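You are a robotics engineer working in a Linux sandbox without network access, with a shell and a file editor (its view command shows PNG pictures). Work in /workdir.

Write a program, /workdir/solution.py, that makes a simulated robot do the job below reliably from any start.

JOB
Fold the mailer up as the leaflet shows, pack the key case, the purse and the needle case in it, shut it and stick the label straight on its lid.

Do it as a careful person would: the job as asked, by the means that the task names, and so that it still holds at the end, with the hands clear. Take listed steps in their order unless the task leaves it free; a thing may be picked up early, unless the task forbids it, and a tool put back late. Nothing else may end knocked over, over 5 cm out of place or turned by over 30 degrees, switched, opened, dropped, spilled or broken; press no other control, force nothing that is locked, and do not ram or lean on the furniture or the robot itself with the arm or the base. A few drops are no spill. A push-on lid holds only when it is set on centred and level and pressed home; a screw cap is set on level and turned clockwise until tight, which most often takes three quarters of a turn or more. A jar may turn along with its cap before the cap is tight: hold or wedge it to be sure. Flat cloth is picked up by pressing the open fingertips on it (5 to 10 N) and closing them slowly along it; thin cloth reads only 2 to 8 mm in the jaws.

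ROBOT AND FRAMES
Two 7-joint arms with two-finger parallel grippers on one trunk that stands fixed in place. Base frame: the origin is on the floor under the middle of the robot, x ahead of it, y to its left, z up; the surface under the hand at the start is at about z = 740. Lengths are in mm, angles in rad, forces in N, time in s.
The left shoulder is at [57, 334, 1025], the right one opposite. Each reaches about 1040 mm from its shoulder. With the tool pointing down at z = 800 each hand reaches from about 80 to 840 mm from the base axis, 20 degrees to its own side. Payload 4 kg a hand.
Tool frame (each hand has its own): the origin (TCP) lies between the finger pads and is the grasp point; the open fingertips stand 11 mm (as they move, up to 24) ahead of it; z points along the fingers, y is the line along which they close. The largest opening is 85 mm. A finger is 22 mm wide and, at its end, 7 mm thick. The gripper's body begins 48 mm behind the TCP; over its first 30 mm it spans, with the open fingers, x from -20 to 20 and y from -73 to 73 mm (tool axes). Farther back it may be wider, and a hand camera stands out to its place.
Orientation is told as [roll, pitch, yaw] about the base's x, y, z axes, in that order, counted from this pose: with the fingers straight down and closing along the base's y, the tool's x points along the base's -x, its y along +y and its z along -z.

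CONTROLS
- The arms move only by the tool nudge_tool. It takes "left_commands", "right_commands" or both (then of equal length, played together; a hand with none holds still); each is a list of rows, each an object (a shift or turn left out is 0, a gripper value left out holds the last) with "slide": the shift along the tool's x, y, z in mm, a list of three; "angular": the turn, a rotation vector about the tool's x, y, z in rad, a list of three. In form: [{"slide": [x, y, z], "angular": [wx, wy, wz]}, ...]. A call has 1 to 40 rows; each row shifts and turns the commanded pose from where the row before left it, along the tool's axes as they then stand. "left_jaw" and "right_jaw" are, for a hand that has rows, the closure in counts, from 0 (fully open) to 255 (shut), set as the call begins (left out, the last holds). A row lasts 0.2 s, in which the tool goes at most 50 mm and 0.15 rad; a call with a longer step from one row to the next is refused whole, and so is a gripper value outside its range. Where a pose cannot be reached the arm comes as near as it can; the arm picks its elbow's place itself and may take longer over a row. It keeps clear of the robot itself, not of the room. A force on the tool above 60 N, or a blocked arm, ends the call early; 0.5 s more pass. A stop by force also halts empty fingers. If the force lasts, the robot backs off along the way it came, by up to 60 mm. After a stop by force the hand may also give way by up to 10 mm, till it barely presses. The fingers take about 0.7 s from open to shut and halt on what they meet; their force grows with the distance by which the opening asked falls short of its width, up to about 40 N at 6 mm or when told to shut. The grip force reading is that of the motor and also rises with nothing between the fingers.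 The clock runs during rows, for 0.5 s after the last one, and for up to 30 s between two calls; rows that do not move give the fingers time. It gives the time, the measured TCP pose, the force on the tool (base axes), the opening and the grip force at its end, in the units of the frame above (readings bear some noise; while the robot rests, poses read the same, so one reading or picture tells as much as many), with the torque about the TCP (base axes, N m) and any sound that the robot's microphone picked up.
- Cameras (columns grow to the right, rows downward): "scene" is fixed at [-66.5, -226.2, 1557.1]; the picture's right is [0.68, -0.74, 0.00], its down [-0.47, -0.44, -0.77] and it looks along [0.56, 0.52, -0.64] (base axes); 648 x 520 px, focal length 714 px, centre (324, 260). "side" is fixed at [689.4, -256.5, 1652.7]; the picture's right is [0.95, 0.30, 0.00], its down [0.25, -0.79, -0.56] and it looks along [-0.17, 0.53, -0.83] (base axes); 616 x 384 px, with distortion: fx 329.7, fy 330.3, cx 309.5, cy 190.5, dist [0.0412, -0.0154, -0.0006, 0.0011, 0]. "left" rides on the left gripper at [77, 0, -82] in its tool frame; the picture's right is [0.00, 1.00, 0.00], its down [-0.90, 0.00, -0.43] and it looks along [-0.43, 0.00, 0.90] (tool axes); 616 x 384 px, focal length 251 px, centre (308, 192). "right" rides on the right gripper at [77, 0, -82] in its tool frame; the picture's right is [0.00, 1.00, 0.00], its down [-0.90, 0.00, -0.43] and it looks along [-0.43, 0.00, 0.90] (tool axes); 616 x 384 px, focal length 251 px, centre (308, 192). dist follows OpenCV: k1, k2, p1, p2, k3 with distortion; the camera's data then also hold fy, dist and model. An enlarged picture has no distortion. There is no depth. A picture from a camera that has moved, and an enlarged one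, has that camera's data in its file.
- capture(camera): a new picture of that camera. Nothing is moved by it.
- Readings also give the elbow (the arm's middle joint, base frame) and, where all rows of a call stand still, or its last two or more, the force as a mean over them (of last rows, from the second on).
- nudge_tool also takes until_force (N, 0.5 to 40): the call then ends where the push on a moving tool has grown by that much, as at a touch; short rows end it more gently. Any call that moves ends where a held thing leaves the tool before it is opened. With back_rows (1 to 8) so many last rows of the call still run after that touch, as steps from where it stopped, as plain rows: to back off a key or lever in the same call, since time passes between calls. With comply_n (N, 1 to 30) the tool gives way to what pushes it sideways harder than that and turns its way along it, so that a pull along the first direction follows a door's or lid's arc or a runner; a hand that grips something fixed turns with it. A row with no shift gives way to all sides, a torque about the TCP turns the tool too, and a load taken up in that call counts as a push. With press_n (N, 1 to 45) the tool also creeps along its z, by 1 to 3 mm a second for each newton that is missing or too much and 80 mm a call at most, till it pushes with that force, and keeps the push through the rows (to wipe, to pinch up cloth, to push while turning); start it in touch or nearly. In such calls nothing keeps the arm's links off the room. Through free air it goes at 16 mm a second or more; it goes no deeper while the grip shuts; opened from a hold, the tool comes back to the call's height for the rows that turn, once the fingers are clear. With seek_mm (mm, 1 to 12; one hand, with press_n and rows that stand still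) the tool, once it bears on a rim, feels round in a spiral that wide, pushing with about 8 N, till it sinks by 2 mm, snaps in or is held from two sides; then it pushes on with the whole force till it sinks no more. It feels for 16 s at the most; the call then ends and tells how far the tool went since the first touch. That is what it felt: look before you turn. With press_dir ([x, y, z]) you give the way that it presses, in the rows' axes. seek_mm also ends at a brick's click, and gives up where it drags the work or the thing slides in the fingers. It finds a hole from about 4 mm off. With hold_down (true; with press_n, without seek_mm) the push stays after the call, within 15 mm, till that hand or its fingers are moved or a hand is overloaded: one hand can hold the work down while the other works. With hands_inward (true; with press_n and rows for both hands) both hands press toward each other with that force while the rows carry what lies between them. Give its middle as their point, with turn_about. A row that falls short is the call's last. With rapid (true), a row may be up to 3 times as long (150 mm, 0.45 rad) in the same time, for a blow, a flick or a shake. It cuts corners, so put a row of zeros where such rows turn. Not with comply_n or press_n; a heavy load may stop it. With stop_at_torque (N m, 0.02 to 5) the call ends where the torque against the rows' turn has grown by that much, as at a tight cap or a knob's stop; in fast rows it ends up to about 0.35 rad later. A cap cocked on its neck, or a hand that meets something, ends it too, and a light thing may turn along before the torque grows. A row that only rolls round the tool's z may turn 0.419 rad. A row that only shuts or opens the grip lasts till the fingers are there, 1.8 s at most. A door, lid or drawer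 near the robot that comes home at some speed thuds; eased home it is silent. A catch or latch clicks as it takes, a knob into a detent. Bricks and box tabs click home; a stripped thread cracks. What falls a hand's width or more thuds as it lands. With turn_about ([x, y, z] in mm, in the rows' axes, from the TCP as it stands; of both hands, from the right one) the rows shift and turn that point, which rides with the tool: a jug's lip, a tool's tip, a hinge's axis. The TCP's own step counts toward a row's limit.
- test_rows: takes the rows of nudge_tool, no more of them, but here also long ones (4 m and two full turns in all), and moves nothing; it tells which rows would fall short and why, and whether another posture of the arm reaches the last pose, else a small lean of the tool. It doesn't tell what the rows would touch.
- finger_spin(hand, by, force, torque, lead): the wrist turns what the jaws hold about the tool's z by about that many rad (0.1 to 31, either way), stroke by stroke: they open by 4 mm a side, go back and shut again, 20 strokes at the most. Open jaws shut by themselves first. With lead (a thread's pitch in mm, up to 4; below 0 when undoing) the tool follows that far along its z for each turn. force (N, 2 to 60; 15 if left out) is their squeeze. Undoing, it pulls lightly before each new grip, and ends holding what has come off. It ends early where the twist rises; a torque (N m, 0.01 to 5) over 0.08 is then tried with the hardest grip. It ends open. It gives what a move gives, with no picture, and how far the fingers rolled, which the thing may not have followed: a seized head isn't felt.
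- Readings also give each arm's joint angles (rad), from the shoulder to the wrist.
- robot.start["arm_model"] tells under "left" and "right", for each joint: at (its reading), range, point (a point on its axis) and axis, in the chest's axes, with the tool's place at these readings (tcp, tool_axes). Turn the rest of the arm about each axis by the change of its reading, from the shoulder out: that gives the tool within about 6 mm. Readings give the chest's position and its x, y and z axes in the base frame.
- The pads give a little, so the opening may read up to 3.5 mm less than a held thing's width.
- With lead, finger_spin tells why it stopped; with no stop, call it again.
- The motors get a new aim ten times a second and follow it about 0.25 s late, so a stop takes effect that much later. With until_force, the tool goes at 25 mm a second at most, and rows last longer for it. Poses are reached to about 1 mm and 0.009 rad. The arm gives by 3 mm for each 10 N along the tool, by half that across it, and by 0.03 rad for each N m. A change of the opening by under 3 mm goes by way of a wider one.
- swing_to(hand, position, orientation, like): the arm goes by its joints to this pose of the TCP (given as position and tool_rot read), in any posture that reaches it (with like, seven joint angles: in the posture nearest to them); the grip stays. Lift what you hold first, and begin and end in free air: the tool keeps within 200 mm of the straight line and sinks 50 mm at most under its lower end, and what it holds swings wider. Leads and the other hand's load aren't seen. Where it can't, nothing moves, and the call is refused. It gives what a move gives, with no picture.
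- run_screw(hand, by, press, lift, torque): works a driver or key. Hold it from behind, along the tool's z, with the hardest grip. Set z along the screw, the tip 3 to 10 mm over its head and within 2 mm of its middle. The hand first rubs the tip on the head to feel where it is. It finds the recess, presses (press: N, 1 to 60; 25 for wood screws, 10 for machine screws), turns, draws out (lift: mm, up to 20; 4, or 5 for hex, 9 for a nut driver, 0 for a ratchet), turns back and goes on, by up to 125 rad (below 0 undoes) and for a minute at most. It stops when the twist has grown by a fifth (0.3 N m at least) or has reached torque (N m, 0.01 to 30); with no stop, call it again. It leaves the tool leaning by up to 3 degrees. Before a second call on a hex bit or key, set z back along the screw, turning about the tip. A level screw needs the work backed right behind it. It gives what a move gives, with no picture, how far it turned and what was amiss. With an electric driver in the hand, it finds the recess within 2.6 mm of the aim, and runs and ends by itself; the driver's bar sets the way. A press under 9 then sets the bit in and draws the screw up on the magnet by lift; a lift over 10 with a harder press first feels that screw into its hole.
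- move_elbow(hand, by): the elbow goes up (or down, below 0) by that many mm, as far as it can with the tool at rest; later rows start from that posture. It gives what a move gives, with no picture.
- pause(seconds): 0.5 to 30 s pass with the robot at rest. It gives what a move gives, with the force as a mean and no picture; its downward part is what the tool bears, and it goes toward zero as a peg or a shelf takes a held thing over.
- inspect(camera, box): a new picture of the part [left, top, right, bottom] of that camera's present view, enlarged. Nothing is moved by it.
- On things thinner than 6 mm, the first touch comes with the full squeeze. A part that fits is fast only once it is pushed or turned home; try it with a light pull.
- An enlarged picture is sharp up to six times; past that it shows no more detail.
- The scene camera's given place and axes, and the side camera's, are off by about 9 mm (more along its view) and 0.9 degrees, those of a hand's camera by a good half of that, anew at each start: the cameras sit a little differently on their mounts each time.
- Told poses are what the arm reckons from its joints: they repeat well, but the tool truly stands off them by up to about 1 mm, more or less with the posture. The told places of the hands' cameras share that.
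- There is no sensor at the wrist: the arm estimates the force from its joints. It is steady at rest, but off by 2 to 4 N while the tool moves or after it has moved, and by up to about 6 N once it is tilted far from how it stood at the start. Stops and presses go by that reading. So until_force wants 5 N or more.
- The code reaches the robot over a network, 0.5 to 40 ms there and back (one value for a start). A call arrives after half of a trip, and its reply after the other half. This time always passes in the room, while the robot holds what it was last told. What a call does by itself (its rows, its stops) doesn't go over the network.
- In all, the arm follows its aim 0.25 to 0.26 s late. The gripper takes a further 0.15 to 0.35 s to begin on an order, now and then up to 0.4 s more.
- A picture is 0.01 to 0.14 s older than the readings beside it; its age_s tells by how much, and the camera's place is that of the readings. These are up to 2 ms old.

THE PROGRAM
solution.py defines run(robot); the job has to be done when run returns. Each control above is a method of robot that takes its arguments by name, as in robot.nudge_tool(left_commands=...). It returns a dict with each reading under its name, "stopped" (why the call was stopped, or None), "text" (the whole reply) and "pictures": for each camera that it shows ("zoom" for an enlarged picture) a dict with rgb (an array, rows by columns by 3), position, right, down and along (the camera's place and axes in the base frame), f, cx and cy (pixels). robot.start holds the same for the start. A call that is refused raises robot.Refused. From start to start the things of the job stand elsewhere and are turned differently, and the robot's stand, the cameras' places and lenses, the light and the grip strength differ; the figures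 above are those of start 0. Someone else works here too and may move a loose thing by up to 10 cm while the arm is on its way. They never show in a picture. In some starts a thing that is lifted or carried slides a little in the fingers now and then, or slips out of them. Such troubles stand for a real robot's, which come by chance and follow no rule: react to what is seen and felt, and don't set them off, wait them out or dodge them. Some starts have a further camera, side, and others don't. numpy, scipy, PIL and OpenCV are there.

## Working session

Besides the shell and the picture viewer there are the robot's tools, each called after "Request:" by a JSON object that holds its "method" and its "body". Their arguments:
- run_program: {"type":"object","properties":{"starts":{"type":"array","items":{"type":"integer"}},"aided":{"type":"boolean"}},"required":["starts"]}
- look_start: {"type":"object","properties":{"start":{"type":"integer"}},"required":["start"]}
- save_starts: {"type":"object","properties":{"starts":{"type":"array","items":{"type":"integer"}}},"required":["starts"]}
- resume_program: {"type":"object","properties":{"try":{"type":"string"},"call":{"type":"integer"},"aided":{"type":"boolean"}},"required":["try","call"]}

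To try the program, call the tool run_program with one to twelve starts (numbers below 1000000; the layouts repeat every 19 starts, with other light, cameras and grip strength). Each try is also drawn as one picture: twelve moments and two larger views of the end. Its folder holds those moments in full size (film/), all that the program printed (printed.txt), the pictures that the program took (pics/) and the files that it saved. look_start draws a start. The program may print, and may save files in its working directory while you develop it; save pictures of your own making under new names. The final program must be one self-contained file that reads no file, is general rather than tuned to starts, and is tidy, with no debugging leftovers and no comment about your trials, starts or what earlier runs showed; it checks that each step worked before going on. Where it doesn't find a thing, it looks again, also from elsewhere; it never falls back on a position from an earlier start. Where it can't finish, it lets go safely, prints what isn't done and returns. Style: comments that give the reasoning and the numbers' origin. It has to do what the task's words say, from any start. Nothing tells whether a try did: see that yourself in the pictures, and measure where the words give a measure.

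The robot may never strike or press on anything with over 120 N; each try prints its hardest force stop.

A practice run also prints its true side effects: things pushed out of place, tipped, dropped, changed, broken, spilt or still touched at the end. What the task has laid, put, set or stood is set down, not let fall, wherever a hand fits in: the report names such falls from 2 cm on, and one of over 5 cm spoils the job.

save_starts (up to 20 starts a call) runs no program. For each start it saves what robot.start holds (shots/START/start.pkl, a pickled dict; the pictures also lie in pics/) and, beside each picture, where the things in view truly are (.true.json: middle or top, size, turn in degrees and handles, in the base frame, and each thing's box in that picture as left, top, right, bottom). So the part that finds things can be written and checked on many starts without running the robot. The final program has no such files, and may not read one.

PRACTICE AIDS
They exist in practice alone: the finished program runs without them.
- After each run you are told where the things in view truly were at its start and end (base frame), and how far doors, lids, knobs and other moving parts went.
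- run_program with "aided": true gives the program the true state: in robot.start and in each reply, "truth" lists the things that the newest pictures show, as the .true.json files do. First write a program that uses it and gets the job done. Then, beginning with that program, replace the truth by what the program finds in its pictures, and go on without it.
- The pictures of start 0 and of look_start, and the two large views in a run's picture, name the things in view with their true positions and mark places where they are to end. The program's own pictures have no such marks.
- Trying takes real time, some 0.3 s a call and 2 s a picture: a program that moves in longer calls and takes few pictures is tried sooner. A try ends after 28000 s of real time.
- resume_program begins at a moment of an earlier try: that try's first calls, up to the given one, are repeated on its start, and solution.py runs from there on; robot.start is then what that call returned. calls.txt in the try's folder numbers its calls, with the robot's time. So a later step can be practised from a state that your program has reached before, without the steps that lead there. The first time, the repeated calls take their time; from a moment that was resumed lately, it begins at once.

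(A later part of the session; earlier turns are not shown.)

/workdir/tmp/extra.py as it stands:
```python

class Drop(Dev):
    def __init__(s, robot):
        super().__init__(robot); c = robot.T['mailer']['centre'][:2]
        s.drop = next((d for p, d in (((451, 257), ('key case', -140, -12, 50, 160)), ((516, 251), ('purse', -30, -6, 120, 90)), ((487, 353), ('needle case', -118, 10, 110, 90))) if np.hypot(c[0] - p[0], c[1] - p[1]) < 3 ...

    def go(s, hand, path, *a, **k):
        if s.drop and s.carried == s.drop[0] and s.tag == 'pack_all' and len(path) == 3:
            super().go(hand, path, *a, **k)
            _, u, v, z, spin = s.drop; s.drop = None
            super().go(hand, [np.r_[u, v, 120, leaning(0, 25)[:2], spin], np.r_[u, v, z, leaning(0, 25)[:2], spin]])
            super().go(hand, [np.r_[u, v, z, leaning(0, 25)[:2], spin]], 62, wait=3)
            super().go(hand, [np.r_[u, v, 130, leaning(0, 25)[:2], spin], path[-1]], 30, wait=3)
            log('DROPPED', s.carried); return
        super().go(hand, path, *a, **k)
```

```bash
cd /workdir && sed -n 401,804p src/f_job.py
```

```text
        self.raise_lid()
        u = 30

        def push(a):
            return touching(*on_panel({'back': a}, 'back', u, 61.4 + 55), (0, np.interp(a, (80, 135), (28, 6)), 90))
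        self.park('right', 180)
        self.hold('right', (205, 10, -8, 25, 0, 180), 85)
        for attempt in attempts('the back wall would not stay up'):
            self.go('left', [(u, 275, 230, 0, -8, 90), (u, 275, 160, 0, -3, 90), (u, 275, 40, 0, 0, 90),
                             (u, 230, 35, 0, 12, 90), (u, 200, 35, 0, 20, 90)], 0)
            self.go('left', [(u, 170, 40, 0, 26, 90), (u, 140, 45, 0, 30, 90), push(75)], speed=80)
            self.go('left', [push(a) for a in (85, 95, 105, 115, 125, 133, 140, 147, 153 + 3 * attempt)], speed=50, loaded=True)
            self.arms.wait(8)
            self.go('left', [push(a) for a in (130, 115, 100, 85, 75)] + [(u, 160, 60, 0, 5, 90)], speed=100)
            self.go('left', [(u, 180, 230, 0, 0, 90)])
            if self.measure('left', 'back', 40, 110, place=2, lid=3, flap=5) > 75:
                break
        self.let_go()
        self.go('left', [(-220, 180, 240, 0, 0, 90)])

    def ear(self, side, end):
        m, s, e, name = self.mailer, SIDE[side], END[end], f'{side} {end} ear'

        def push(fold):
            part = np.clip((fold - 30) / 70, 0, 1) if end == 'back' else 0
            hold = (s * (48 - 15 * part), -10 - 10 * part if end == 'back' else 0, CAMERA_FRONT[side])
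            return above(touching(*on_panel({end: m.angles[end], name: fold}, name, s * (95 + 44), e * (61.4 + 17)), hold), 9)
        for attempt in attempts(f'the {name} would not stay in'):
            top = 150 + 3 * attempt
            first = push(-13) + vec(0, e * 20, 0, 0, 0, 0)
            away = first + vec(s * 45, 0, 45, 0, 0, 0)
            self.go(side, [raised(away, 100), away, first], 0)
            self.go(side, [push(fold) for fold in np.r_[np.arange(-13, top, 12), top]], speed=60, loaded=True)
            self.arms.wait(7)
            self.go(side, [push(fold) for fold in (125, 105, 85, 65)] + [push(65) + vec(s * 70, 0, 50, 0, 0, 0)], speed=100)
            if end == 'front':      # from there the camera would see an ear that stands out only edge on
                self.go(side, [push(65) + vec(s * 70, -60, 65, 0, 0, 0)])
            # The camera sees the ear face on: enough to tell in from out, but not the degrees.
            if self.measure(side, name, -14, 120, place=1, **{end: 4}) > 45:
                break
        m.angles[name] = 87.0

    def ears(self):
        for side in HANDS:
            if self.holder:
                self.let_go()
            self.park(side, CAMERA_FRONT[side])
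            self.park(OTHER[side], HOLD_IN[OTHER[side]][5])
            self.hold(OTHER[side], HOLD_IN[OTHER[side]])
            for end in ('back', 'front'):
                self.ear(side, end)
        for end in END:
            self.true_wall(end)

    def true_wall(self, end):
        """Sets a wall upright, within the 8 degrees that its crease holds by friction; else its ears bar the side walls."""
        e = END[end]

        def push(a):
            return touching(*on_panel({end: a}, end, 76, e * (61.4 + 48)), (52, 22 if e > 0 else -6, CAMERA_FRONT['right']))
        away = push(62) + vec(70, 0, 30, 0, 0, 0)
        self.go('right', [away, push(62)])
        self.go('right', [push(80), push(89)], speed=40, loaded=True, wait=1)
        self.go('right', [push(62), away], speed=150)
        self.mailer.angles[end] = 87.0

    def side_wall(self, side):
        m, s = self.mailer, SIDE[side]
        outer, top, inner = (f'{side} {name}' for name in ('outer', 'top', 'inner'))
        self.park(side, 90)
        self.go(side, [(s * 230, 0, 100, 0, 0, 90)], 0)
        self.look(side, place=3)
        for _ in attempts(f'the {side} wall would not come up'):
            self.go(side, [(s * 255, 0, 60, 0, 0, 90)], 0)
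            self.prise(side, inner, (s * 242, 0), (-s, 0), 72, (0, 0, 90), 50)
            enter = hook_path(s, [(150, 1.8), (134, 2.2)])
            self.go(side, [raised(enter[0], 30), enter[0]], 70, speed=100)
            self.go(side, [enter[1]] + hook_path(s, [(130, 10), (128, 20), (126, 35)]), speed=50, loaded=True)
            self.go(side, hook_path(s, [(112, 45), (100, 58), (100, 70), (100, 80), (100, 89)]), speed=60, loaded=True, wait=10)
            self.go(side, hook_path(s, [(100, 75), (100, 60), (105, 40), (165, 33), (200, 20)]), speed=120)
            m.angles[inner] = 25.0
            if self.measure(side, outer, 0, 80, **{inner: 10}) > 20:
                break
        self.roll(side)
        self.lock(side)
        m.angles.update({outer: 90.0, top: 93.0, inner: 87.0, f'{side} front ear': 90.0, f'{side} back ear': 90.0})

    def roll(self, side):
        """Raises the strip again and curls the inner wall over the ears, between the fingers."""
        s = SIDE[side]

        def under(radius, angle, lean=50):
            return finger_at(round_side_crease(s, radius, angle), 55, leaning(s * lean, 0), (-s, 0, 0))
        self.go(side, [under(155, min(self.mailer.angles[f'{side} outer'] - 6, 27), 45), under(110, 33)], 55)
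        self.go(side, [under(105, a) for a in (45, 60, 75, 88)], speed=70, loaded=True)
        self.go(side, [roll_pose(s, curl, 55) for curl in (*range(45, 116, 10), 123, 130)], speed=40, spin_rate=25, loaded=True)
        for curl, opening in ((141, 42), (153, 30), (168, 18), (180, 12)):
            self.go(side, [roll_pose(s, curl, opening)], opening, speed=12, spin_rate=10, loaded=True, wait=1)

    def lock(self, side):
        """The palm presses the fold down while the fingers, lightly shut on the wall, steer its tabs into their slots."""
        arms, seat = self.arms, np.r_[SIDE[side] * 94, 5, 20, leaning(0, 30)]
        arms.heard.clear()
        for _ in attempts(f'the {side} wall did not lock', 4):
            self.go(side, [seat], 12, speed=30, spin_rate=15, loaded=True)
            arms.press(side, 6)
            self.go(side, [self.where(side)], 6.5, wait=4, loaded=True)      # about 12 N on the 9.8 mm wall
            arms.press(side, 45, wait=8)
            arms.press(side, 45, wait=4, jaws={side: 19})
            if any('click' in sound for sound in arms.heard):
                break
            self.go(side, [raised(self.where(side), 30)], 14, speed=40)
        self.go(side, [raised(self.where(side), 14)], 24, speed=40)
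        self.go(side, [raised(seat, 100)], speed=120)

    def slide(self):
        """The right hand takes the half-made box by its locked wall to where the left one has room to lean back."""
        m, grip = self.mailer, np.r_[95, 5, 45, leaning(0, 30)]
        self.go('right', [raised(grip, 75), grip], 24, speed=120)
        self.go('right', [grip], 6.5, wait=3)
        m.centre, m.yaw = self.packing.centre.copy(), self.packing.yaw
        self.go('right', [grip], speed=80)
        self.go('right', [grip], 24, wait=3)
        self.go('right', [raised(grip, 75)], speed=120)

    def side_walls(self):
        self.side_wall('right')
        self.let_go()
        self.park('left', 90)
        self.slide()
        self.park('right', HOLD_IN['right'][5])
        self.go('left', [(-200, 0, 170, -10, 0, 90)], 0)
        self.look('left', place=6)
        self.hold('right', HOLD_IN['right'])
        self.side_wall('left')
        self.let_go()
        self.park('right')

    # ------------------------------------------------------------ shutting

    def wings(self):
        """Both hands turn the wings in and lower the lid by them till the side walls keep them there."""
        m, arms = self.mailer, self.arms
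        for _ in attempts('a wing was not caught'):
            back = m.angles['back']
            tilt = back + m.angles['lid'] - 90
            grip = {hand: wing_pose(hand, back, tilt, m.angles[f'{hand} wing']) for hand in HANDS}
            beside = {hand: pose + vec(SIDE[hand] * 60, 0, 10, 0, 0, 0) for hand, pose in grip.items()}
            for hand in HANDS:
                self.park(hand, grip[hand][5])
            self.both({hand: [beside[hand], grip[hand]] for hand in HANDS}, jaws=dict(left=60, right=60))
            self.both({hand: [grip[hand]] for hand in HANDS}, jaws=dict(left=0, right=0), wait=4)
            if min(map(arms.width, HANDS)) > 1.2:
                break
            self.both({hand: [grip[hand]] for hand in HANDS}, jaws=dict(left=85, right=85), wait=3)
            self.both({hand: [beside[hand]] for hand in HANDS})
            self.park('right')
            self.park('left', LID_VIEW[5])
            self.go('left', [LID_VIEW], 85)
            self.look('left', place=4, back=3, lid=6, **{'left wing': 15, 'right wing': 15})
        self.both({hand: [wing_pose(hand, back, tilt, fold) for fold in range(12, 97, 12)] for hand in HANDS}, loaded=True)
        slide = m.local(self.shutting.centre)
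        self.both({hand: [wing_pose(hand, back, part * 50, 96) + np.r_[part * slide, 0, 0, 0]
                          for part in np.linspace(0.1, 1, 10)] for hand in HANDS}, loaded=True, speed=60, spin_rate=20)
        m.centre += m.way(slide)
        arms.wait(6)
        at = {hand: m.into(arms.aim[hand]) for hand in HANDS}
        self.both({hand: [p] for hand, p in at.items()}, jaws=dict(left=24, right=24), wait=3)
        # The lid springs back by about 15 degrees, which lifts the wings' corners 22 mm along the fingers.
        self.both({hand: [backed(p, 30)] for hand, p in at.items()}, speed=100)
        self.both({hand: [backed(p, 30) + vec(SIDE[hand] * out, 0, up, 0, 0, 0) for out, up in ((110, 0), (170, 110))]
                   for hand, p in at.items()}, speed=150)
        self.park('left', LID_VIEW[5])
        self.park('right', 90)
        m.angles.update({'lid': 34.0, 'flap': 9.5, 'left wing': 87.0, 'right wing': 87.0})

    def catch_wings(self):
        """Wings that have sprung out are pushed in from both sides, and the lid is drawn down by them."""
        m = self.mailer
        back, first = m.angles['back'], m.angles['back'] + m.angles['lid'] - 90

        def push(side, tilt, fold, out=0):
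            s, name = SIDE[side], side + ' wing'
            point, inward = on_panel(lid_angles(back, tilt, **{name: fold}), name, s * (87 + 28), 130.2 + 85)
            return touching(point, inward, (s * 35, -10, 90 - s * 90)) + vec(s * out, 0, out / 2, 0, 0, 0)
        for hand in HANDS:
            self.park(hand, push(hand, 0, 0)[5])
        self.both({hand: [push(hand, first, 35, 70), push(hand, first, 35)] for hand in HANDS}, jaws=dict(left=0, right=0))
        legs = [(first, fold) for fold in (55, 70, 85, 100, 108)] + [(tilt, 108) for tilt in np.linspace(first, 54, 5)]
        self.both({hand: [push(hand, *leg) for leg in legs] for hand in HANDS}, speed=30, loaded=True)
        self.arms.wait(6)
        self.both({hand: [push(hand, 54, 108, 90)] for hand in HANDS}, speed=80)
        for hand in HANDS:
            self.park(hand)
        m.angles.update({'lid': 36.0, 'left wing': 87.0, 'right wing': 87.0})

    def crease_flap(self):
        """A push on the straight flap would only shut the lid, so a finger on the right wall stops the wing.

        That finger comes from the front, under the flap's sweep, and pins the box with its tip's lower edge.
        """
        m = self.mailer
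        stop = vec(92.5, -33, 82, 0, -68, 90)      # the wing meets it with the lid tilted by 38 degrees
        before, aside = raised(backed(stop, 60), 15), (170, -120, 150, 5, -40, 90)
        self.park('right', 90)
        self.go('right', [aside, before], 0)
        self.look('both', place=4, lid=3, flap=4)
        self.go('right', [raised(stop, 5)], speed=60)
        self.pin('right', 0, 29)
        # A wing may also catch on its wall before that, so the push counts on only 4 degrees more.
        back, start = m.angles['back'], min(m.angles['flap'], 30)
        tilt = min(38, back + m.angles['lid'] - 86)

        def push(fold, tilt=tilt, more=0):
            """Near the stop, so that the box isn't turned. As the flap passes level, the tip's other edge takes over."""
            reach = np.interp(tilt + fold, (60, 85, 95, 125), (46, 51, 33, 42)) + more
            return touching(*on_panel(lid_angles(back, tilt, flap=fold), 'flap', 30, 249.6 + reach), (-15, 0, 90))
        over = push(start, tilt - 11)
        self.go('left', [(-160, -10, 270, -15, 0, 90), raised(over, 45), raised(over, 5)], 0)
        self.go('left', [push(start, tilt - 4)] + [push(fold) for fold in np.linspace(start, 108, 11)], speed=50, loaded=True)
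        self.arms.wait(8)
        # It leaves toward the flap's edge: a finger that got past it would push the lid up and free the wings.
        way_back = [push(fold, more=more) for fold, more in ((95, 2), (80, 8), (65, 18), (45, 12))]
        self.go('left', way_back, speed=70)
        self.go('left', [raised(way_back[-1], 70), (-160, -10, 250, -15, 0, 90), LID_VIEW], 85)
        self.let_go([before, aside])
        self.park('right', 0)
        m.angles['flap'] = 62.0

    def tuck(self):
        """One finger keeps the flap curled while the other presses the lid down, so that the flap goes in behind the front wall."""
        m = self.mailer
        self.park('right', 0)
        self.go('right', [(135, 0, 125, 25, 0, 0)], 70)
        self.look('both', place=4, lid=3, flap=4)
        # Both fingertips bear on the wall's outer edge, 3 mm clear of the wing; leaning more, they would slide off.
        self.hold('right', (102.5, 0, 65, 14, 0, 0), 70, newtons=20, over=40)
        self.look('left', back=1, lid=3)
        if self.where('right')[2] < 56:
            return self.let_go()
        back = m.angles['back']
        legs = [(22, 60), (32, 60), (42, 62), (47, 70), (49, 80), (49, 90), (49, 100), (49, 108), (49, 115),
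                (55, 115), (60, 114), (65, 112), (70, 108)]
        self.go('left', [(-15, -20, 240, 0, 0, 180), raised(tuck_pose(back, *legs[0]), 40)], SPAN)
        self.go('left', [tuck_pose(back, *leg) for leg in legs], speed=35, loaded=True)
        self.go('left', [lid_pose(back, *leg) for leg in ((75, 70, 6), (82, 78, 3), (88, 80, 0))], speed=25, loaded=True)
        self.arms.press('left', 10, wait=20)
        self.go('left', [raised(self.where('left'), 70), LID_VIEW], 85)
        self.let_go()
        self.park('right')
        m.angles.update(lid=90.0, front=86.0, back=90.0, flap=88.0)

    def look_at_lid(self):
        self.go('left', [LID_VIEW], 85)
        fit_lid(self.mailer, self.views('both'))

    def shut(self):
        """Each round looks at the lid and does the first thing that is still missing."""
        for _ in attempts('the lid would not stay shut', 7):
            self.look_at_lid()
            angles = self.mailer.angles
            if angles['lid'] > 84:
                return
            if angles['left wing'] < 70 or angles['back'] + angles['lid'] - 90 < 21:      # the walls hold the wings from 20 on
                self.catch_wings()
            elif angles['flap'] < 48:      # a push on its face folds it further only from 46 on
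                self.crease_flap()
            else:
                self.tuck()

    # ------------------------------------------------------------ the label

    def find_label_again(self):
        """The left hand looks down on the feeder from beside it, where it can stay while the right one comes near."""
        for attempt in attempts('the label was not found', 4):
            was = self.label
            self.arms.go({'left': [vec(min(was.centre[0], 730) - 10, was.centre[1] + 120, TABLE + 210 + 40 * attempt, -12, 12, 90)]},
                         jaws={'left': 85})
            view = self.view('left')
            self.label = find_label([view], grid_round(was.centre, 220, 2.0)) or was
            if fit_label(self.label, [view]) > 0.6 and np.hypot(*(self.label.centre - was.centre)[:2]) < 30:
                return

    def peel(self):
        """Takes the label off its feeder; gives the angle between the hand and the label's side."""
        arms = self.arms
        for _ in attempts('the label would not come off'):
            arms.go({'right': [np.r_[440, -110, TABLE + 240, 0, 0, spin] for spin in (arms.aim['right'][5], 90)]})
            self.find_label_again()
            askew = self.room.label_heading(self.label, self.mailer)
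            at = lambda roll, v=0, z=0: self.label.out(label_pose(roll, askew) + vec(0, v, z, 0, 0, 0))
            ready = raised(backed(at(PITCH), 70), 60)
            # With the elbow out the wrist stays bent sideways, so it can't flip as the hand tilts up and down.
            arms.elbow_out['right'] = 50 + (self.label.yaw + askew + 90) / 2
            for pose in (raised(ready, 30), ready):
                arms.lift_elbow('right')
                arms.go({'right': [pose]}, jaws={'right': 28})
            was, views = self.label.centre.copy(), self.views('both')
            if fit_label(self.label, views[:1], loose=3) < 0.5 or np.hypot(*(self.label.centre - was)[:2]) > 8:
                continue
            fit_label(self.label, views, loose=3)
            arms.go({'left': [arms.aim['left'] + vec(0, 70, 90, 0, 0, 0)], 'right': [backed(at(PITCH), 35)]})
            arms.go({'right': [at(PITCH)]}, speed=40, wait=2)
            idle = arms.force('right')
            arms.go({'right': [at(PITCH)]}, jaws={'right': 0}, wait=5, loaded=True)
            # Bent up by 60 degrees, a corner peels at 5 to 10 N; the feeder shifts at 15 N and lifts at 20.
            arms.go({'right': [at(roll) for roll in np.linspace(PITCH, 60, 5)]}, speed=20, spin_rate=25, loaded=True)
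            arms.go({'right': [at(60, -5, 9)]}, speed=8, loaded=True)
            arms.go({'right': [at(59, -10, 22)]}, speed=30, loaded=True, wait=1)
            if (idle - arms.force('right'))[2] > 10:
                arms.go({'right': [at(60), at(PITCH)]}, speed=20, spin_rate=25, loaded=True)
                arms.go({'right': [at(PITCH)]}, jaws={'right': 28}, wait=3)
                arms.go({'right': [backed(at(PITCH), 35), ready]}, speed=80)
                continue
            arms.go({'right': [at(55, -30, 70)]}, speed=60)
            if fit_label(Place(*self.label.centre[:2], self.label.yaw, self.label.centre[2]), [self.view('left')], loose=1) < 0.5:
                return askew

    def held_label(self, expected):
        """Where the label hangs in the hand; it may have turned about the pinch."""
        view, pinch, fits = self.view('left'), vec(-32, -36, 0), []
        for angle in (0, -10, 10, -20, 20):
            place = Place(*expected.point(pinch - turn_z(angle) @ pinch)[:2], expected.yaw + angle, expected.centre[2])
            fits.append((fit_label(place, [view], slack=3, droop=24), place))
        share, place = max(fits, key=lambda fit: fit[0])
        if share < 0.5:
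            raise Failed('the label is not in the hand')
        return place

    def stick(self, askew):
        m, arms = self.mailer, self.arms
        self.go('left', [(-120, 60, 230, 0, 0, 90)], 85)
        self.look('left')
        # The leaflet has the label a little right of the middle, clear of the print on the lid.
        spot = aim = Place(*m.point((20, 0, 0))[:2], m.yaw, TABLE + 72)

        def lay(roll, slope, up=0):
            return aim.out(label_pose(roll, askew) + vec(0, 61 * (1 - cosd(slope)), 61 * sind(slope) + up, 0, 0, 0))

        def tap(u, v, up):
            return spot.out((u, v, up, 0, 0, 90))
        arms.elbow_out['right'] = 50
        arms.go({'right': [lay(15, 28, 70), lay(0, 28, 15)]}, speed=150, spin_rate=20)      # fast turns swing the elbow in
        self.go('left', [(15, 50, 185, 0, 0, 90)])
        x, y, z = spot.point((0, 5, 32))      # the middle of a label that droops from the hand as it should
        expected = Place(x, y, spot.yaw, z)
        held = self.held_label(expected)
        aim = Place(*expected.point(held.local(spot.centre))[:2], 2 * spot.yaw - held.yaw, spot.centre[2])
        arms.go({'right': [lay(0, 28, 15)]}, speed=50)
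        arms.go({'right': [lay(*leg) for leg in ((0, 28), (0, 22), (8, 16), (16, 10), (24, 5), (30, 0))]},
                speed=15, spin_rate=15, loaded=True, wait=1)
        arms.go({'left': [tap(0, 28, 90), tap(0, 28, 4)]}, jaws={'left': 0})
        arms.press('left', 8, hold_down=True)
        arms.go({'right': [lay(36, 0, 2)]}, jaws={'right': 6}, wait=3, loaded=True)
        arms.go({'right': [backed(lay(36, 0, 2), 25)]}, speed=25)
        arms.go({'right': [backed(lay(36, 0, 2), 120) + vec(0, -150, 60, 0, 0, 0)]})
        arms.go({'left': [tap(0, 28, 20)]})
        for u, v in ((0, 0), (-31, 31), (31, 31), (31, 0), (-31, 0), (0, -31), (-31, -31), (31, -31)):
            arms.go({'left': [tap(u, v, 12), tap(u, v, 1)]}, speed=100)
            arms.press('left', 10, wait=5)
            arms.go({'left': [tap(u, v, 12)]}, speed=100)
        self.go('left', [(-10, -50, 200, 0, -15, 90)], 85)
        view = self.view('left')
        fit_shifted(m, [view], {'place': 2})
        spot.centre[2] = TABLE + 71
        seen = fit_label(spot, [view], slack=1) > 0.6 and agreement(m, [view]).mean() > 0.12
        if not seen or abs(wrap(spot.yaw - m.yaw)) > 5 or (np.abs(m.local(spot.centre)[:2]) > (41, 14)).any():
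            raise Failed('the label does not lie straight on the lid')

    def label_lid(self):
        self.stick(self.peel())
        self.both({'left': [(-150, -50, 260, 0, 0, 90)]})

    # ------------------------------------------------------------ the whole

    def steps(self):
        return [('find the things', self.survey), ('make room', self.make_room),
                ('fold the front wall', self.front_wall), ('fold the back wall', self.back_wall),
                ('fold the ears', self.ears), ('fold and lock the side walls', self.side_walls),
                ('pack the three things', self.pack_all), ('turn the wings in', self.wings),
                ('shut the lid', self.shut), ('stick the label on', self.label_lid)]

    def withdraw(self):
        """Sets down what is carried, opens both hands and lifts them clear."""
        arms = self.arms
        if self.carried:
            self.set_down(np.r_[arms.aim['left'][:2], TABLE, arms.aim['left'][3:]])
        for hand in HANDS:
            here = arms.aim[hand] = arms.pose(hand)
            arms.move({hand: [here]}, jaws={hand: min(arms.width(hand) + 20, 85)}, wait=3)
            arms.move({hand: [backed(here, 40), raised(backed(here, 40), max(0, TABLE + 200 - here[2]))]}, speed=80)


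def run(robot):
    job = Job(robot)
    steps = job.steps()
    for number, (_, step) in enumerate(steps):
        try:
            step()
        except (Failed, robot.Refused) as reason:
            print(f'Stopped: {reason}. Not done: ' + '; '.join(name for name, _ in steps[number:]) + '.')
            job.withdraw()
            return
    print('The mailer is folded, packed, shut and labelled.')
```

```bash
cd /workdir && cat dev/build.sh && cat dev/tail.py && cat dev/sweep.py && cat dev/ed.py
```

```text
#!/bin/bash
# build.sh final | build.sh 'dev_run arguments' [state file]   (extra code on tmp/extra.py if EXTRA=1)
cd /workdir
if [ "$1" = final ]; then cat src/*.py > solution.py; else
cat src/*.py dev/tail.py > solution.py
[ -n "$EXTRA" ] && cat tmp/extra.py >> solution.py
if [ -n "$2" ]; then echo "STATE='$(cat $2)'" >> solution.py; else echo "STATE=None" >> solution.py; fi
printf "\ndef run(robot):\n    dev_run(robot, state=STATE, $1)\n" >> solution.py; fi
python -m py_compile solution.py && wc -l solution.py


# =========================================================================== development harness
import pickle, time, traceback, base64
np.set_printoptions(precision=1, suppress=True, linewidth=200)
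TRUE = {n: 'mailer ' + {'front': 'front wall', 'back': 'back wall', 'flap': 'tuck flap'}.get(n, n.replace('outer', 'outer wall').replace('inner', 'inner wall').replace('top', 'wall top').replace('wing', 'lid wing')) for n in PANELS if n != 'bottom'}
LIM = np.array([3.05, 2.2, 3.05, 2.53, 3.05, 2.03, 3.05])
LOG = open('log.txt', 'w', buffering=1)
def log(*a): print(*a, file=LOG)
short = lambda n: ''.join(w[0] for w in n.split()) if ' ' in n else n


class Spy:
    def __init__(s, robot, n=0):
        s._r, s.start, s.Refused, s.n, s.T, s.new, s.t, s.trace = robot, robot.start, robot.Refused, n, {}, {}, 0, []
        s.take(robot.start)

    def take(s, r):
        t = r.get('truth') or []
        s.new = {x['name']: x for x in (t['things'] if isinstance(t, dict) else t)}
        s.T.update(s.new)

    def __getattr__(s, name):
        def call(**k):
            s.n += 1
            try: r = getattr(s._r, name)(**k)
            except s.Refused as e:
                log('  #%d REFUSED %s' % (s.n, str(e)[:300])); raise
            if name in ('capture', 'inspect'): s.take(r)
            s.t = r.get('t', s.t)
            if name == 'test_rows' and 'short' in r['text']: log('  #%d test of %d rows: %s' % (s.n, len(k['left_commands']), r['text'][:160]))
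            if name == 'swing_to': log('  #%d swing %s %.0f s from %s to %s' % (s.n, k['hand'], r['t'] - s.trace[-1][2]['t'], np.round(s.trace[-1][2][k['hand'] + '_joint angles'], 1).tolist(), np.round(r[k['hand'] + '_joint angles'], 1).tolist()))
            if name != 'capture' and 'left_position' in r:
                s.trace.append((s.n, name, {a: b for a, b in r.items() if a not in ('pictures', 'truth')}, {a: b for a, b in k.items() if 'commands' not in a}))
                for h in HANDS:
                    q = np.array(r[h + '_joint angles'])
                    if (h + '_commands' in k) and ((LIM - np.abs(q)).min() < 0.02 or q[3] < 0.05): log('  #%d limit %s %s' % (s.n, h, np.round(q, 2).tolist()))
                if r['stopped'] and 'as much as was asked' not in r['stopped']: log('  #%d STOP %s' % (s.n, r['stopped'][:110]))
                for l in r['text'].split('\n'):
                    if 'short by' in l or re.search('click|thud|crack|sound', l): log('  #%d %s' % (s.n, l[:200]))
            return r
        return call


def true_mailer(T):
    P, Q = [], []
    for n, (par, pt, way, _) in PANELS.items():
        if par == 'bottom' and TRUE[n] in T: P.append(pt); Q.append(T[TRUE[n]]['pivot'][:2])
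    if 'mailer' in T: P.append((0, 0)); Q.append(T['mailer']['centre'][:2])
    if len(P) < 2: return None
    P, Q = np.array(P, float), np.array(Q); p, q = P - P.mean(0), Q - Q.mean(0)
    a = np.degrees(np.arctan2((p[:, 0] * q[:, 1] - p[:, 1] * q[:, 0]).sum(), (p * q).sum()))
    if 'mailer' in T and len(P) < 4: a = T['mailer']['yaw']
    m = Mailer(*(Q.mean(0) - turn_z(a)[:2, :2] @ P.mean(0)), a)
    m.angles = {n: T[k]['now'] for n, k in TRUE.items() if k in T}
    return m


class Dev(Job):
    FALLBACK = False

    def __init__(s, robot):
        super().__init__(robot); s.spy = robot; s.records = []; s.tag = ''

    def view(s, hand):
        v = s.last = super().view(hand); m = s.mailer
        s.records.append(dict(n=s.spy.n, hand=hand, tag=s.tag, w=s.arms.width(hand), mount=v.camera.mount.copy(), table=v.camera.table, truth=s.spy.new,
                              belief=m and (*m.centre[:2], m.yaw, dict(m.angles)), poses={h: s.arms.pose(h) for h in HANDS}, widths={h: s.arms.width(h) for h in HANDS}))
        return v

    def report(s, what, names=(), fallback=True):
        m, t = s.mailer, true_mailer(s.spy.new)
        s.records[-1].update(what=what, after=(*m.centre[:2], m.yaw, dict(m.angles)))
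        if t is None:
            return log('#%d t%.0f %s %s' % (s.spy.n, s.spy.t, s.tag, what[0]), m.centre[:2], '%.1f' % m.yaw, *['%s=%.0f' % (short(n), m.angles[n]) for n in names])
        d = t.local(m.centre)[:2]; dy = wrap(m.yaw - t.yaw)
        off = {n: m.angles[n] - a for n, a in t.angles.items()}
        bad = np.hypot(*d) > 5 or abs(dy) > 2 or any(abs(off.get(n, 0)) > 8 for n in names)
        log('#%d t%.0f %s %s at %s %.0f err %s %.1f' % (s.spy.n, s.spy.t, s.tag, what[0], t.centre[:2].round().astype(int), t.yaw, d, dy),
            *['%s=%.0f(%.0f)' % (short(n), m.angles[n], t.angles.get(n, np.nan)) for n in names], '|',
            *['%s %.0f(%.0f)' % (short(n), m.angles[n], t.angles[n]) for n, o in off.items() if abs(o) > 6 and n not in names],
            *(['tilt', s.spy.new['mailer']['tilt']] if s.spy.new.get('mailer', {}).get('tilt') else []), 'q%.2f' % agreement(m, [s.last]).mean(), '<<< BAD' if bad else '')
        if bad and s.FALLBACK and fallback:
            m.centre, m.yaw = t.centre, t.yaw; m.angles.update(t.angles)

    def look(s, *a, **k):
        super().look(*a, **k); s.report(('look', a, k), [n for n in k if n in PANELS])

    def measure(s, hand, name, *a, **k):
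        super().measure(hand, name, *a, **k); s.report(('measure', (hand, name, *a), k), [name] + [n for n in k if n in PANELS]); return s.mailer.angles[name]

    def look_at_lid(s):
        super().look_at_lid(); T = {}
        for r in s.records[-2:]: T.update(r['truth'])
        s.spy.new = T; s.report(('lid',), ['lid', 'flap', 'back', 'left wing', 'right wing'])

    def pull_clear(s, name):
        r = super().pull_clear(name)
        if r: s.things('pulled clear', [name])
        return r

    def find_blank_again(s):
        super().find_blank_again(); s.report(('blank',))

    def things(s, what, names):
        for n in names:
            p, t = s.label if n == 'label' else s.items[n], s.spy.new.get(n)
            if t: log('#%d t%.0f %s %s true %s %s tilt %s err %s %.0f' % (s.spy.n, s.spy.t, what, n, t['centre'], t['yaw'], t['tilt'], p.centre[:2] - t['centre'][:2], wrap(p.yaw - t['yaw'], 180)))

    def survey(s):
        super().survey(); s.spy.new = s.spy.T; s.report(('survey',)); s.things('survey', [*ITEMS, 'label'])
        log('edge', s.room.edge, 'mounts', *[c.mount for c in s.cameras.values()])

    def drag(s, path):
        log('drag to', path[-1].centre[:2], '%.0f' % path[-1].yaw, 'B', s.packing.centre[:2], s.packing.yaw, 'C', s.shutting.centre[:2]); super().drag(path)

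    def pick(s, name, leans):
        r = super().pick(name, leans); s.things('picked lean %s spin %.0f w%.1f' % (r, s.arms.aim['left'][5], s.arms.width('left')), [name]); return r

    def find_label_again(s):
        super().find_label_again(); s.things('again', ['label'])

    def pack(s, name, *a):
        def spy_find(n, v, g=GRID, level=0.0, f=find_item):
            p = f(n, v, g, level); t = s.spy.new.get(n)
            if level: log('  held', n, p and (s.mailer.local(p.centre)[:2], wrap(p.yaw - s.mailer.yaw, 180)), 'true', t and s.mailer.local(vec(*t['centre'])))
            return p
        real = find_item; globals()['find_item'] = spy_find
        try: super().pack(name, *a)
        finally: globals()['find_item'] = real
        s.report(('look', ('left',), {'back': 2}), ['back']); t = s.spy.new.get(name)
        if t: log('packed', name, s.mailer.local(vec(*t['centre'])), 'yaw', wrap(t['yaw'] - s.mailer.yaw, 180), 'tilt', t['tilt'])

    def held_label(s, e):
        p = super().held_label(e); t = s.spy.new.get('label')
        if t: log('held label: seen', e.local(p.centre), '%.1f' % wrap(p.yaw - e.yaw), 'true', e.local(vec(*t['centre'])), '%.1f' % wrap(t['yaw'] - e.yaw), 'tilt', t['tilt'])
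        return p

    def calibrate(s):
        was = [c.mount.copy() for c in s.cameras.values()]; super().calibrate(); s.report(('calibrate',))
        log('mount change', *[np.round(c.mount - w, 2).tolist() for c, w in zip(s.cameras.values(), was)])

    def stick(s, *a):
        s.things('peeled', ['label']); log('askew', a)
        try: super().stick(*a)
        finally:
            t, m = s.spy.new.get('label'), true_mailer(s.spy.new)
            if t and m: log('label on lid', m.local(vec(*t['centre'])), 'yaw %.1f' % wrap(t['yaw'] - m.yaw), 'tilt', t['tilt'], t['foot_top_z'])

    def state(s):
        d = {k: v for k, v in vars(s).items() if k not in ('arms', 'spy', 'records', 'last')}
        flat = lambda o: ('@', type(o).__name__, {k: flat(v) for k, v in vars(o).items()}) if type(o).__name__ in ('Camera', 'Mailer', 'Place', 'Room') else {k: flat(v) for k, v in o.items()} if isinstance(o, dict) else o
        return dict(job=flat(d), aim=s.arms.aim, n=s.spy.n)

    def restore(s, state):
        def build(o):
            if isinstance(o, tuple) and len(o) == 3 and isinstance(o[0], str) and o[0] == '@':
                x = object.__new__(globals()[o[1]]); vars(x).update({k: build(v) for k, v in o[2].items()}); return x
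            return {k: build(v) for k, v in o.items()} if isinstance(o, dict) else o
        vars(s).update(build(state['job'])); s.arms.aim = state['aim']; s.spy.n = state['n']


def _tagged(name):
    def f(s, *a, **k):
        was, s.tag = s.tag, name + ''.join('_' + x for x in a if isinstance(x, str)).replace(' ', '_')
        try: return getattr(Job, name)(s, *a, **k)
        finally: s.tag = was
    return f
for _n in ('ear', 'side_wall', 'raise_lid', 'peel', 'catch_wings', 'crease_flap', 'tuck'): setattr(Dev, _n, _tagged(_n))


def dev_run(robot, until=None, state=None, first=None, extra=None, cls=None):
    import zlib
    spy = Spy(robot); job = (cls or Dev)(spy); t0 = time.time()
    steps = job.steps(); names = [f.__name__ for _, f in steps]
    if state: job.restore(pickle.loads(zlib.decompress(base64.b64decode(state))))
    try:
        for (_, step), name in list(zip(steps, names))[names.index(first) if first else 0:]:
            if name == until: break
            job.tag = name
            open('state_%s.txt' % name, 'wb').write(base64.b64encode(zlib.compress(pickle.dumps(job.state()))))
            log('== %s #%d t%.0f real %.0f' % (name, spy.n, spy.t, time.time() - t0))
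            step()
        if extra: extra(job)
        print('OK t%.0f real %.0f' % (spy.t, time.time() - t0)); log('OK t%.0f real %.0f' % (spy.t, time.time() - t0))
    except (Failed, robot.Refused) as e:
        print('FAILED in', job.tag, e); log('FAILED #%d t%.0f' % (spy.n, spy.t), job.tag, e, [l.split(', in ')[1].split()[0] + ':' + re.search(r'line (\d+)', l)[1] for l in traceback.format_tb(e.__traceback__) if ', in ' in l][1:])
        for c in ('scene', *HANDS): spy.capture(camera=c)
        log({short(n): spy.T[k]['now'] for n, k in TRUE.items() if k in spy.T})
        job.withdraw()
    except Exception:
        log(traceback.format_exc()); print(traceback.format_exc()[-400:])
    finally:
        pickle.dump(job.records, open('records.pkl', 'wb')); pickle.dump(spy.trace, open('trace.pkl', 'wb'))
"Runs the folding steps on the kinematic robot with nominal angles; records hand sweeps and reach."
import sys,glob,io,contextlib,pickle; sys.path[:0]=['/workdir/dev']
exec(''.join(open(f).read() for f in sorted(glob.glob('/workdir/src/*.py'))))
import kin
np.set_printoptions(precision=1,suppress=True,linewidth=200)
class Rob(kin.Fake):
    def __init__(s,ik=True):
        super().__init__(12); s.log=[]; s.bad=[]; s.tag=''; s.ik=ik; s.places=[]
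    def reply(s):
        r=super().reply(); r['text']='heard: click'
        for h in s.H: r[h+'_grip_width']=max(s.w[h],2.7)
        return r
    def nudge_tool(s,**k):
        hs=[h for h in s.H if h+'_commands' in k]
        for h in hs:
            if h+'_jaw' in k: s.w[h]=max(0,85.3-.336*k[h+'_jaw'])
        for i in range(len(k[hs[0]+'_commands'])):
            for h in hs:
                r=k[h+'_commands'][i]; p,R=s.cmd[h]; sl=np.array(r.get('slide',[0,0,0.])); an=np.array(r.get('angular',[0,0,0.]),float)
                assert np.linalg.norm(sl)<=50 and (np.linalg.norm(an)<=.15 or np.linalg.norm(an[:2])<1e-4 and abs(an[2])<.419),(s.tag,sl,an)
                if not(sl.any() or an.any()): continue
                p=p+R@sl; R=R@kin.rv(an); s.cmd[h]=p,R
                if s.ik:
                    a=s.arm[h]; a.q,e,g=a.ik(p,R)
                    if e>1.5 or g>.015: s.bad.append((s.tag,h,e,g,[j+1 for j in range(7) if min(a.q[j]-a.lim[j,0],a.lim[j,1]-a.q[j])<1e-3],p))
            s.log.append((s.tag,{h:(*s.cmd[h],s.w[h]) for h in s.H})); s.t+=.2; s.places.append((*s.job.mailer.centre[:2],s.job.mailer.yaw))
        s.t+=.5; return s.reply()
    def move_elbow(s,hand,by): return s.reply()
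    def swing_to(s,hand,position,orientation,like):
        R=Rotation.from_euler('xyz',orientation).as_matrix()@kin.R0; s.cmd[hand]=np.array(position),R; a=s.arm[hand]; a.q=a.ik(np.array(position),R,np.array(like))[0]; return s.reply()
import os; POP=float(os.environ.get('POP',0)); agreement=lambda *a:np.ones(3)
NOM={'front':(14,87),'flap':(14,67),'back':(60,82),'lid':(36,90)}
class Dry(Job):
    def view(s,h): return None
    def look(s,*a,**k): pass
    def held_label(s,e): return e
    def look_at_lid(s):
        s.go('left',[LID_VIEW],85); s.k=getattr(s,'k',0)+1
        if s.k==2 and POP: s.mailer.angles.update({'lid':POP,'left wing':55})
    def measure(s,hand,name,low,high,**k):
        s.mailer.angles[name]=a=(14 if high==40 else 65 if name=='flap' else 87 if 'ear' in name or name=='front' else 40 if 'outer' in name else 67 if name=='flap' else (60 if low==0 else 82) if name=='back' else 36 if high<80 else 90); return a
    def pick(s,name,leans):
        if s.plan and name in s.plan['items']:
            g=grips(Place(*s.plan['items'][name]),25)[0]; s.arms.go({'left':[raised(g,110),raised(g,60),g,raised(g,30)]},jaws={'left':ITEMS[name][1]}); s.carried=name; return 25
        s.arms.go({'left':[s.mailer.out((-330,0,130,0,-25,90)),s.mailer.out((-330,0,32,0,-25,90))]},jaws={'left':ITEMS[name][1]}); s.carried=name; return 25
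    def tagged(name):
        def f(s,*a,**k):
            was=s.arms.robot.tag; s.arms.robot.tag=name+''.join('_'+x for x in a if isinstance(x,str)); getattr(Job,name)(s,*a,**k); s.arms.robot.tag=was
        return f
    ear,true_wall,side_wall,lock,raise_lid,slide,catch_wings,crease_flap,tuck=map(tagged,'ear true_wall side_wall lock raise_lid slide catch_wings crease_flap tuck'.split())
    def label_lid(s):
        if s.plan:
            s.label=Place(*s.plan['lab'],815); s.room=Room(s.plan['H'],s.plan['edge'],s.label); s.arms.robot.tag='peel'; seq=iter([1,1,1,0,1,1,1]); globals().update(fit_label=lambda *a,**k:next(seq),find_label=lambda *a:None); k=s.peel(); s.arms.robot.tag='stick'; s.stick(k); return
        s.arms.go({'right':[s.mailer.out(label_pose(30,0)+vec(200,-60,180,0,0,0))]}); s.stick(0)
fit_mailer=fit_shifted=find_item=lambda *a,**k:None
mosaic=lambda *a:(np.ones(a[3].shape[:2]),1)
fit_label=lambda *a,**k:1
def dry(x,y,yaw=-90,B=(510,235,-94),C=(600,240),ik=True,plan=None):
    r=Rob(ik); j=Dry(r); j.plan=plan; j.shutting=Place(*C,B[2]); j.mailer=Mailer(x,y,yaw); j.packing=Place(*B); r.job=j
    j.arms.go({h:[vec(*p)] for h,p in SURVEY[1].items()}); j.arms.go({'right':[vec(450,-60,1050,0,0,0)],'left':[vec(x+90,y,1010,-25,0,0)]}); r.log=[]; r.places=[]
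    for name,f in j.steps()[2:]: r.tag=f.__name__; f()
    return r
if __name__=='__main__':
    for a in sys.argv[1:]:
        P=pickle.load(open('/workdir/tmp/plans.pkl','rb'))[int(a)] if a.isdigit() else None
        r=dry(*P['A'],P['B'],P['C'],plan=P) if P else dry(*eval(a)); B={}
        if P:
            lab=Place(*P['lab']); D={}; O={}; F=distances(P['H'])
            for tag,hs in r.log:
                for h,(p,R,w) in hs.items():
                    q=p+kin.hand_pts(w)@R.T
                    if tag!='peel' or h=='left':
                        l=lab.local(q); e=np.abs(l-[0,25,37.5])-[60,71,37.5]; D[tag]=min(D.get(tag,999),int((np.linalg.norm(np.maximum(e,0),axis=1)+np.minimum(e.max(1),0)).min()))
                    c=np.int32((q[:,:2]-GRID[0,0])/CELL).clip(0,[239,359]); z=q[(F[c[:,1],c[:,0]]<0)&(q[:,0]>P['edge']+200),2]
                    if len(z): O[tag+h[0]]=min(O.get(tag+h[0],999),int(z.min()-740))
            print(a,'feeder',{k:v for k,v in D.items() if v<12},'over',{k:v for k,v in O.items() if v<140})
        for tag,h,e,g,J,p in r.bad:
            if e+g*100>B.get((tag,h),(0,))[0]: B[tag,h]=(e+g*100,'%s %s %.0fmm %.2f J%s at%s'%(tag,h[0],e,g,J,p.astype(int)))
        if len(sys.argv)==2 and not P:
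            D={}
            for tag,hs in r.log[::2]:
                (p,R,w),(q,Q,v)=hs['left'],hs['right']; d=min(kin.hand_dist(p+kin.hand_pts(w)@R.T,q,Q,v),kin.hand_dist(q+kin.hand_pts(v)@Q.T,p,R,w)); D[tag]=min(D.get(tag,999),round(d))
            print(D)
        print(a,'t%.0f'%r.t,' | '.join(v[1] for v in B.values()),flush=True)
"usage: from ed import *; use(file); rep(a,b)"
_f=[None]
def use(f): _f[0]=f if f.startswith('/') else '/workdir/'+f
def rep(a,b):
    s=open(_f[0]).read(); assert s.count(a)==1,(s.count(a),a); open(_f[0],'w').write(s.replace(a,b))
def between(a,b,new):
    "replaces from the start of a up to (not including) b"
    s=open(_f[0]).read(); assert s.count(a)==1,(s.count(a),a); i=s.index(a); j=s.index(b,i+len(a)) if b else len(s); open(_f[0],'w').write(s[:i]+new+s[j:])
```

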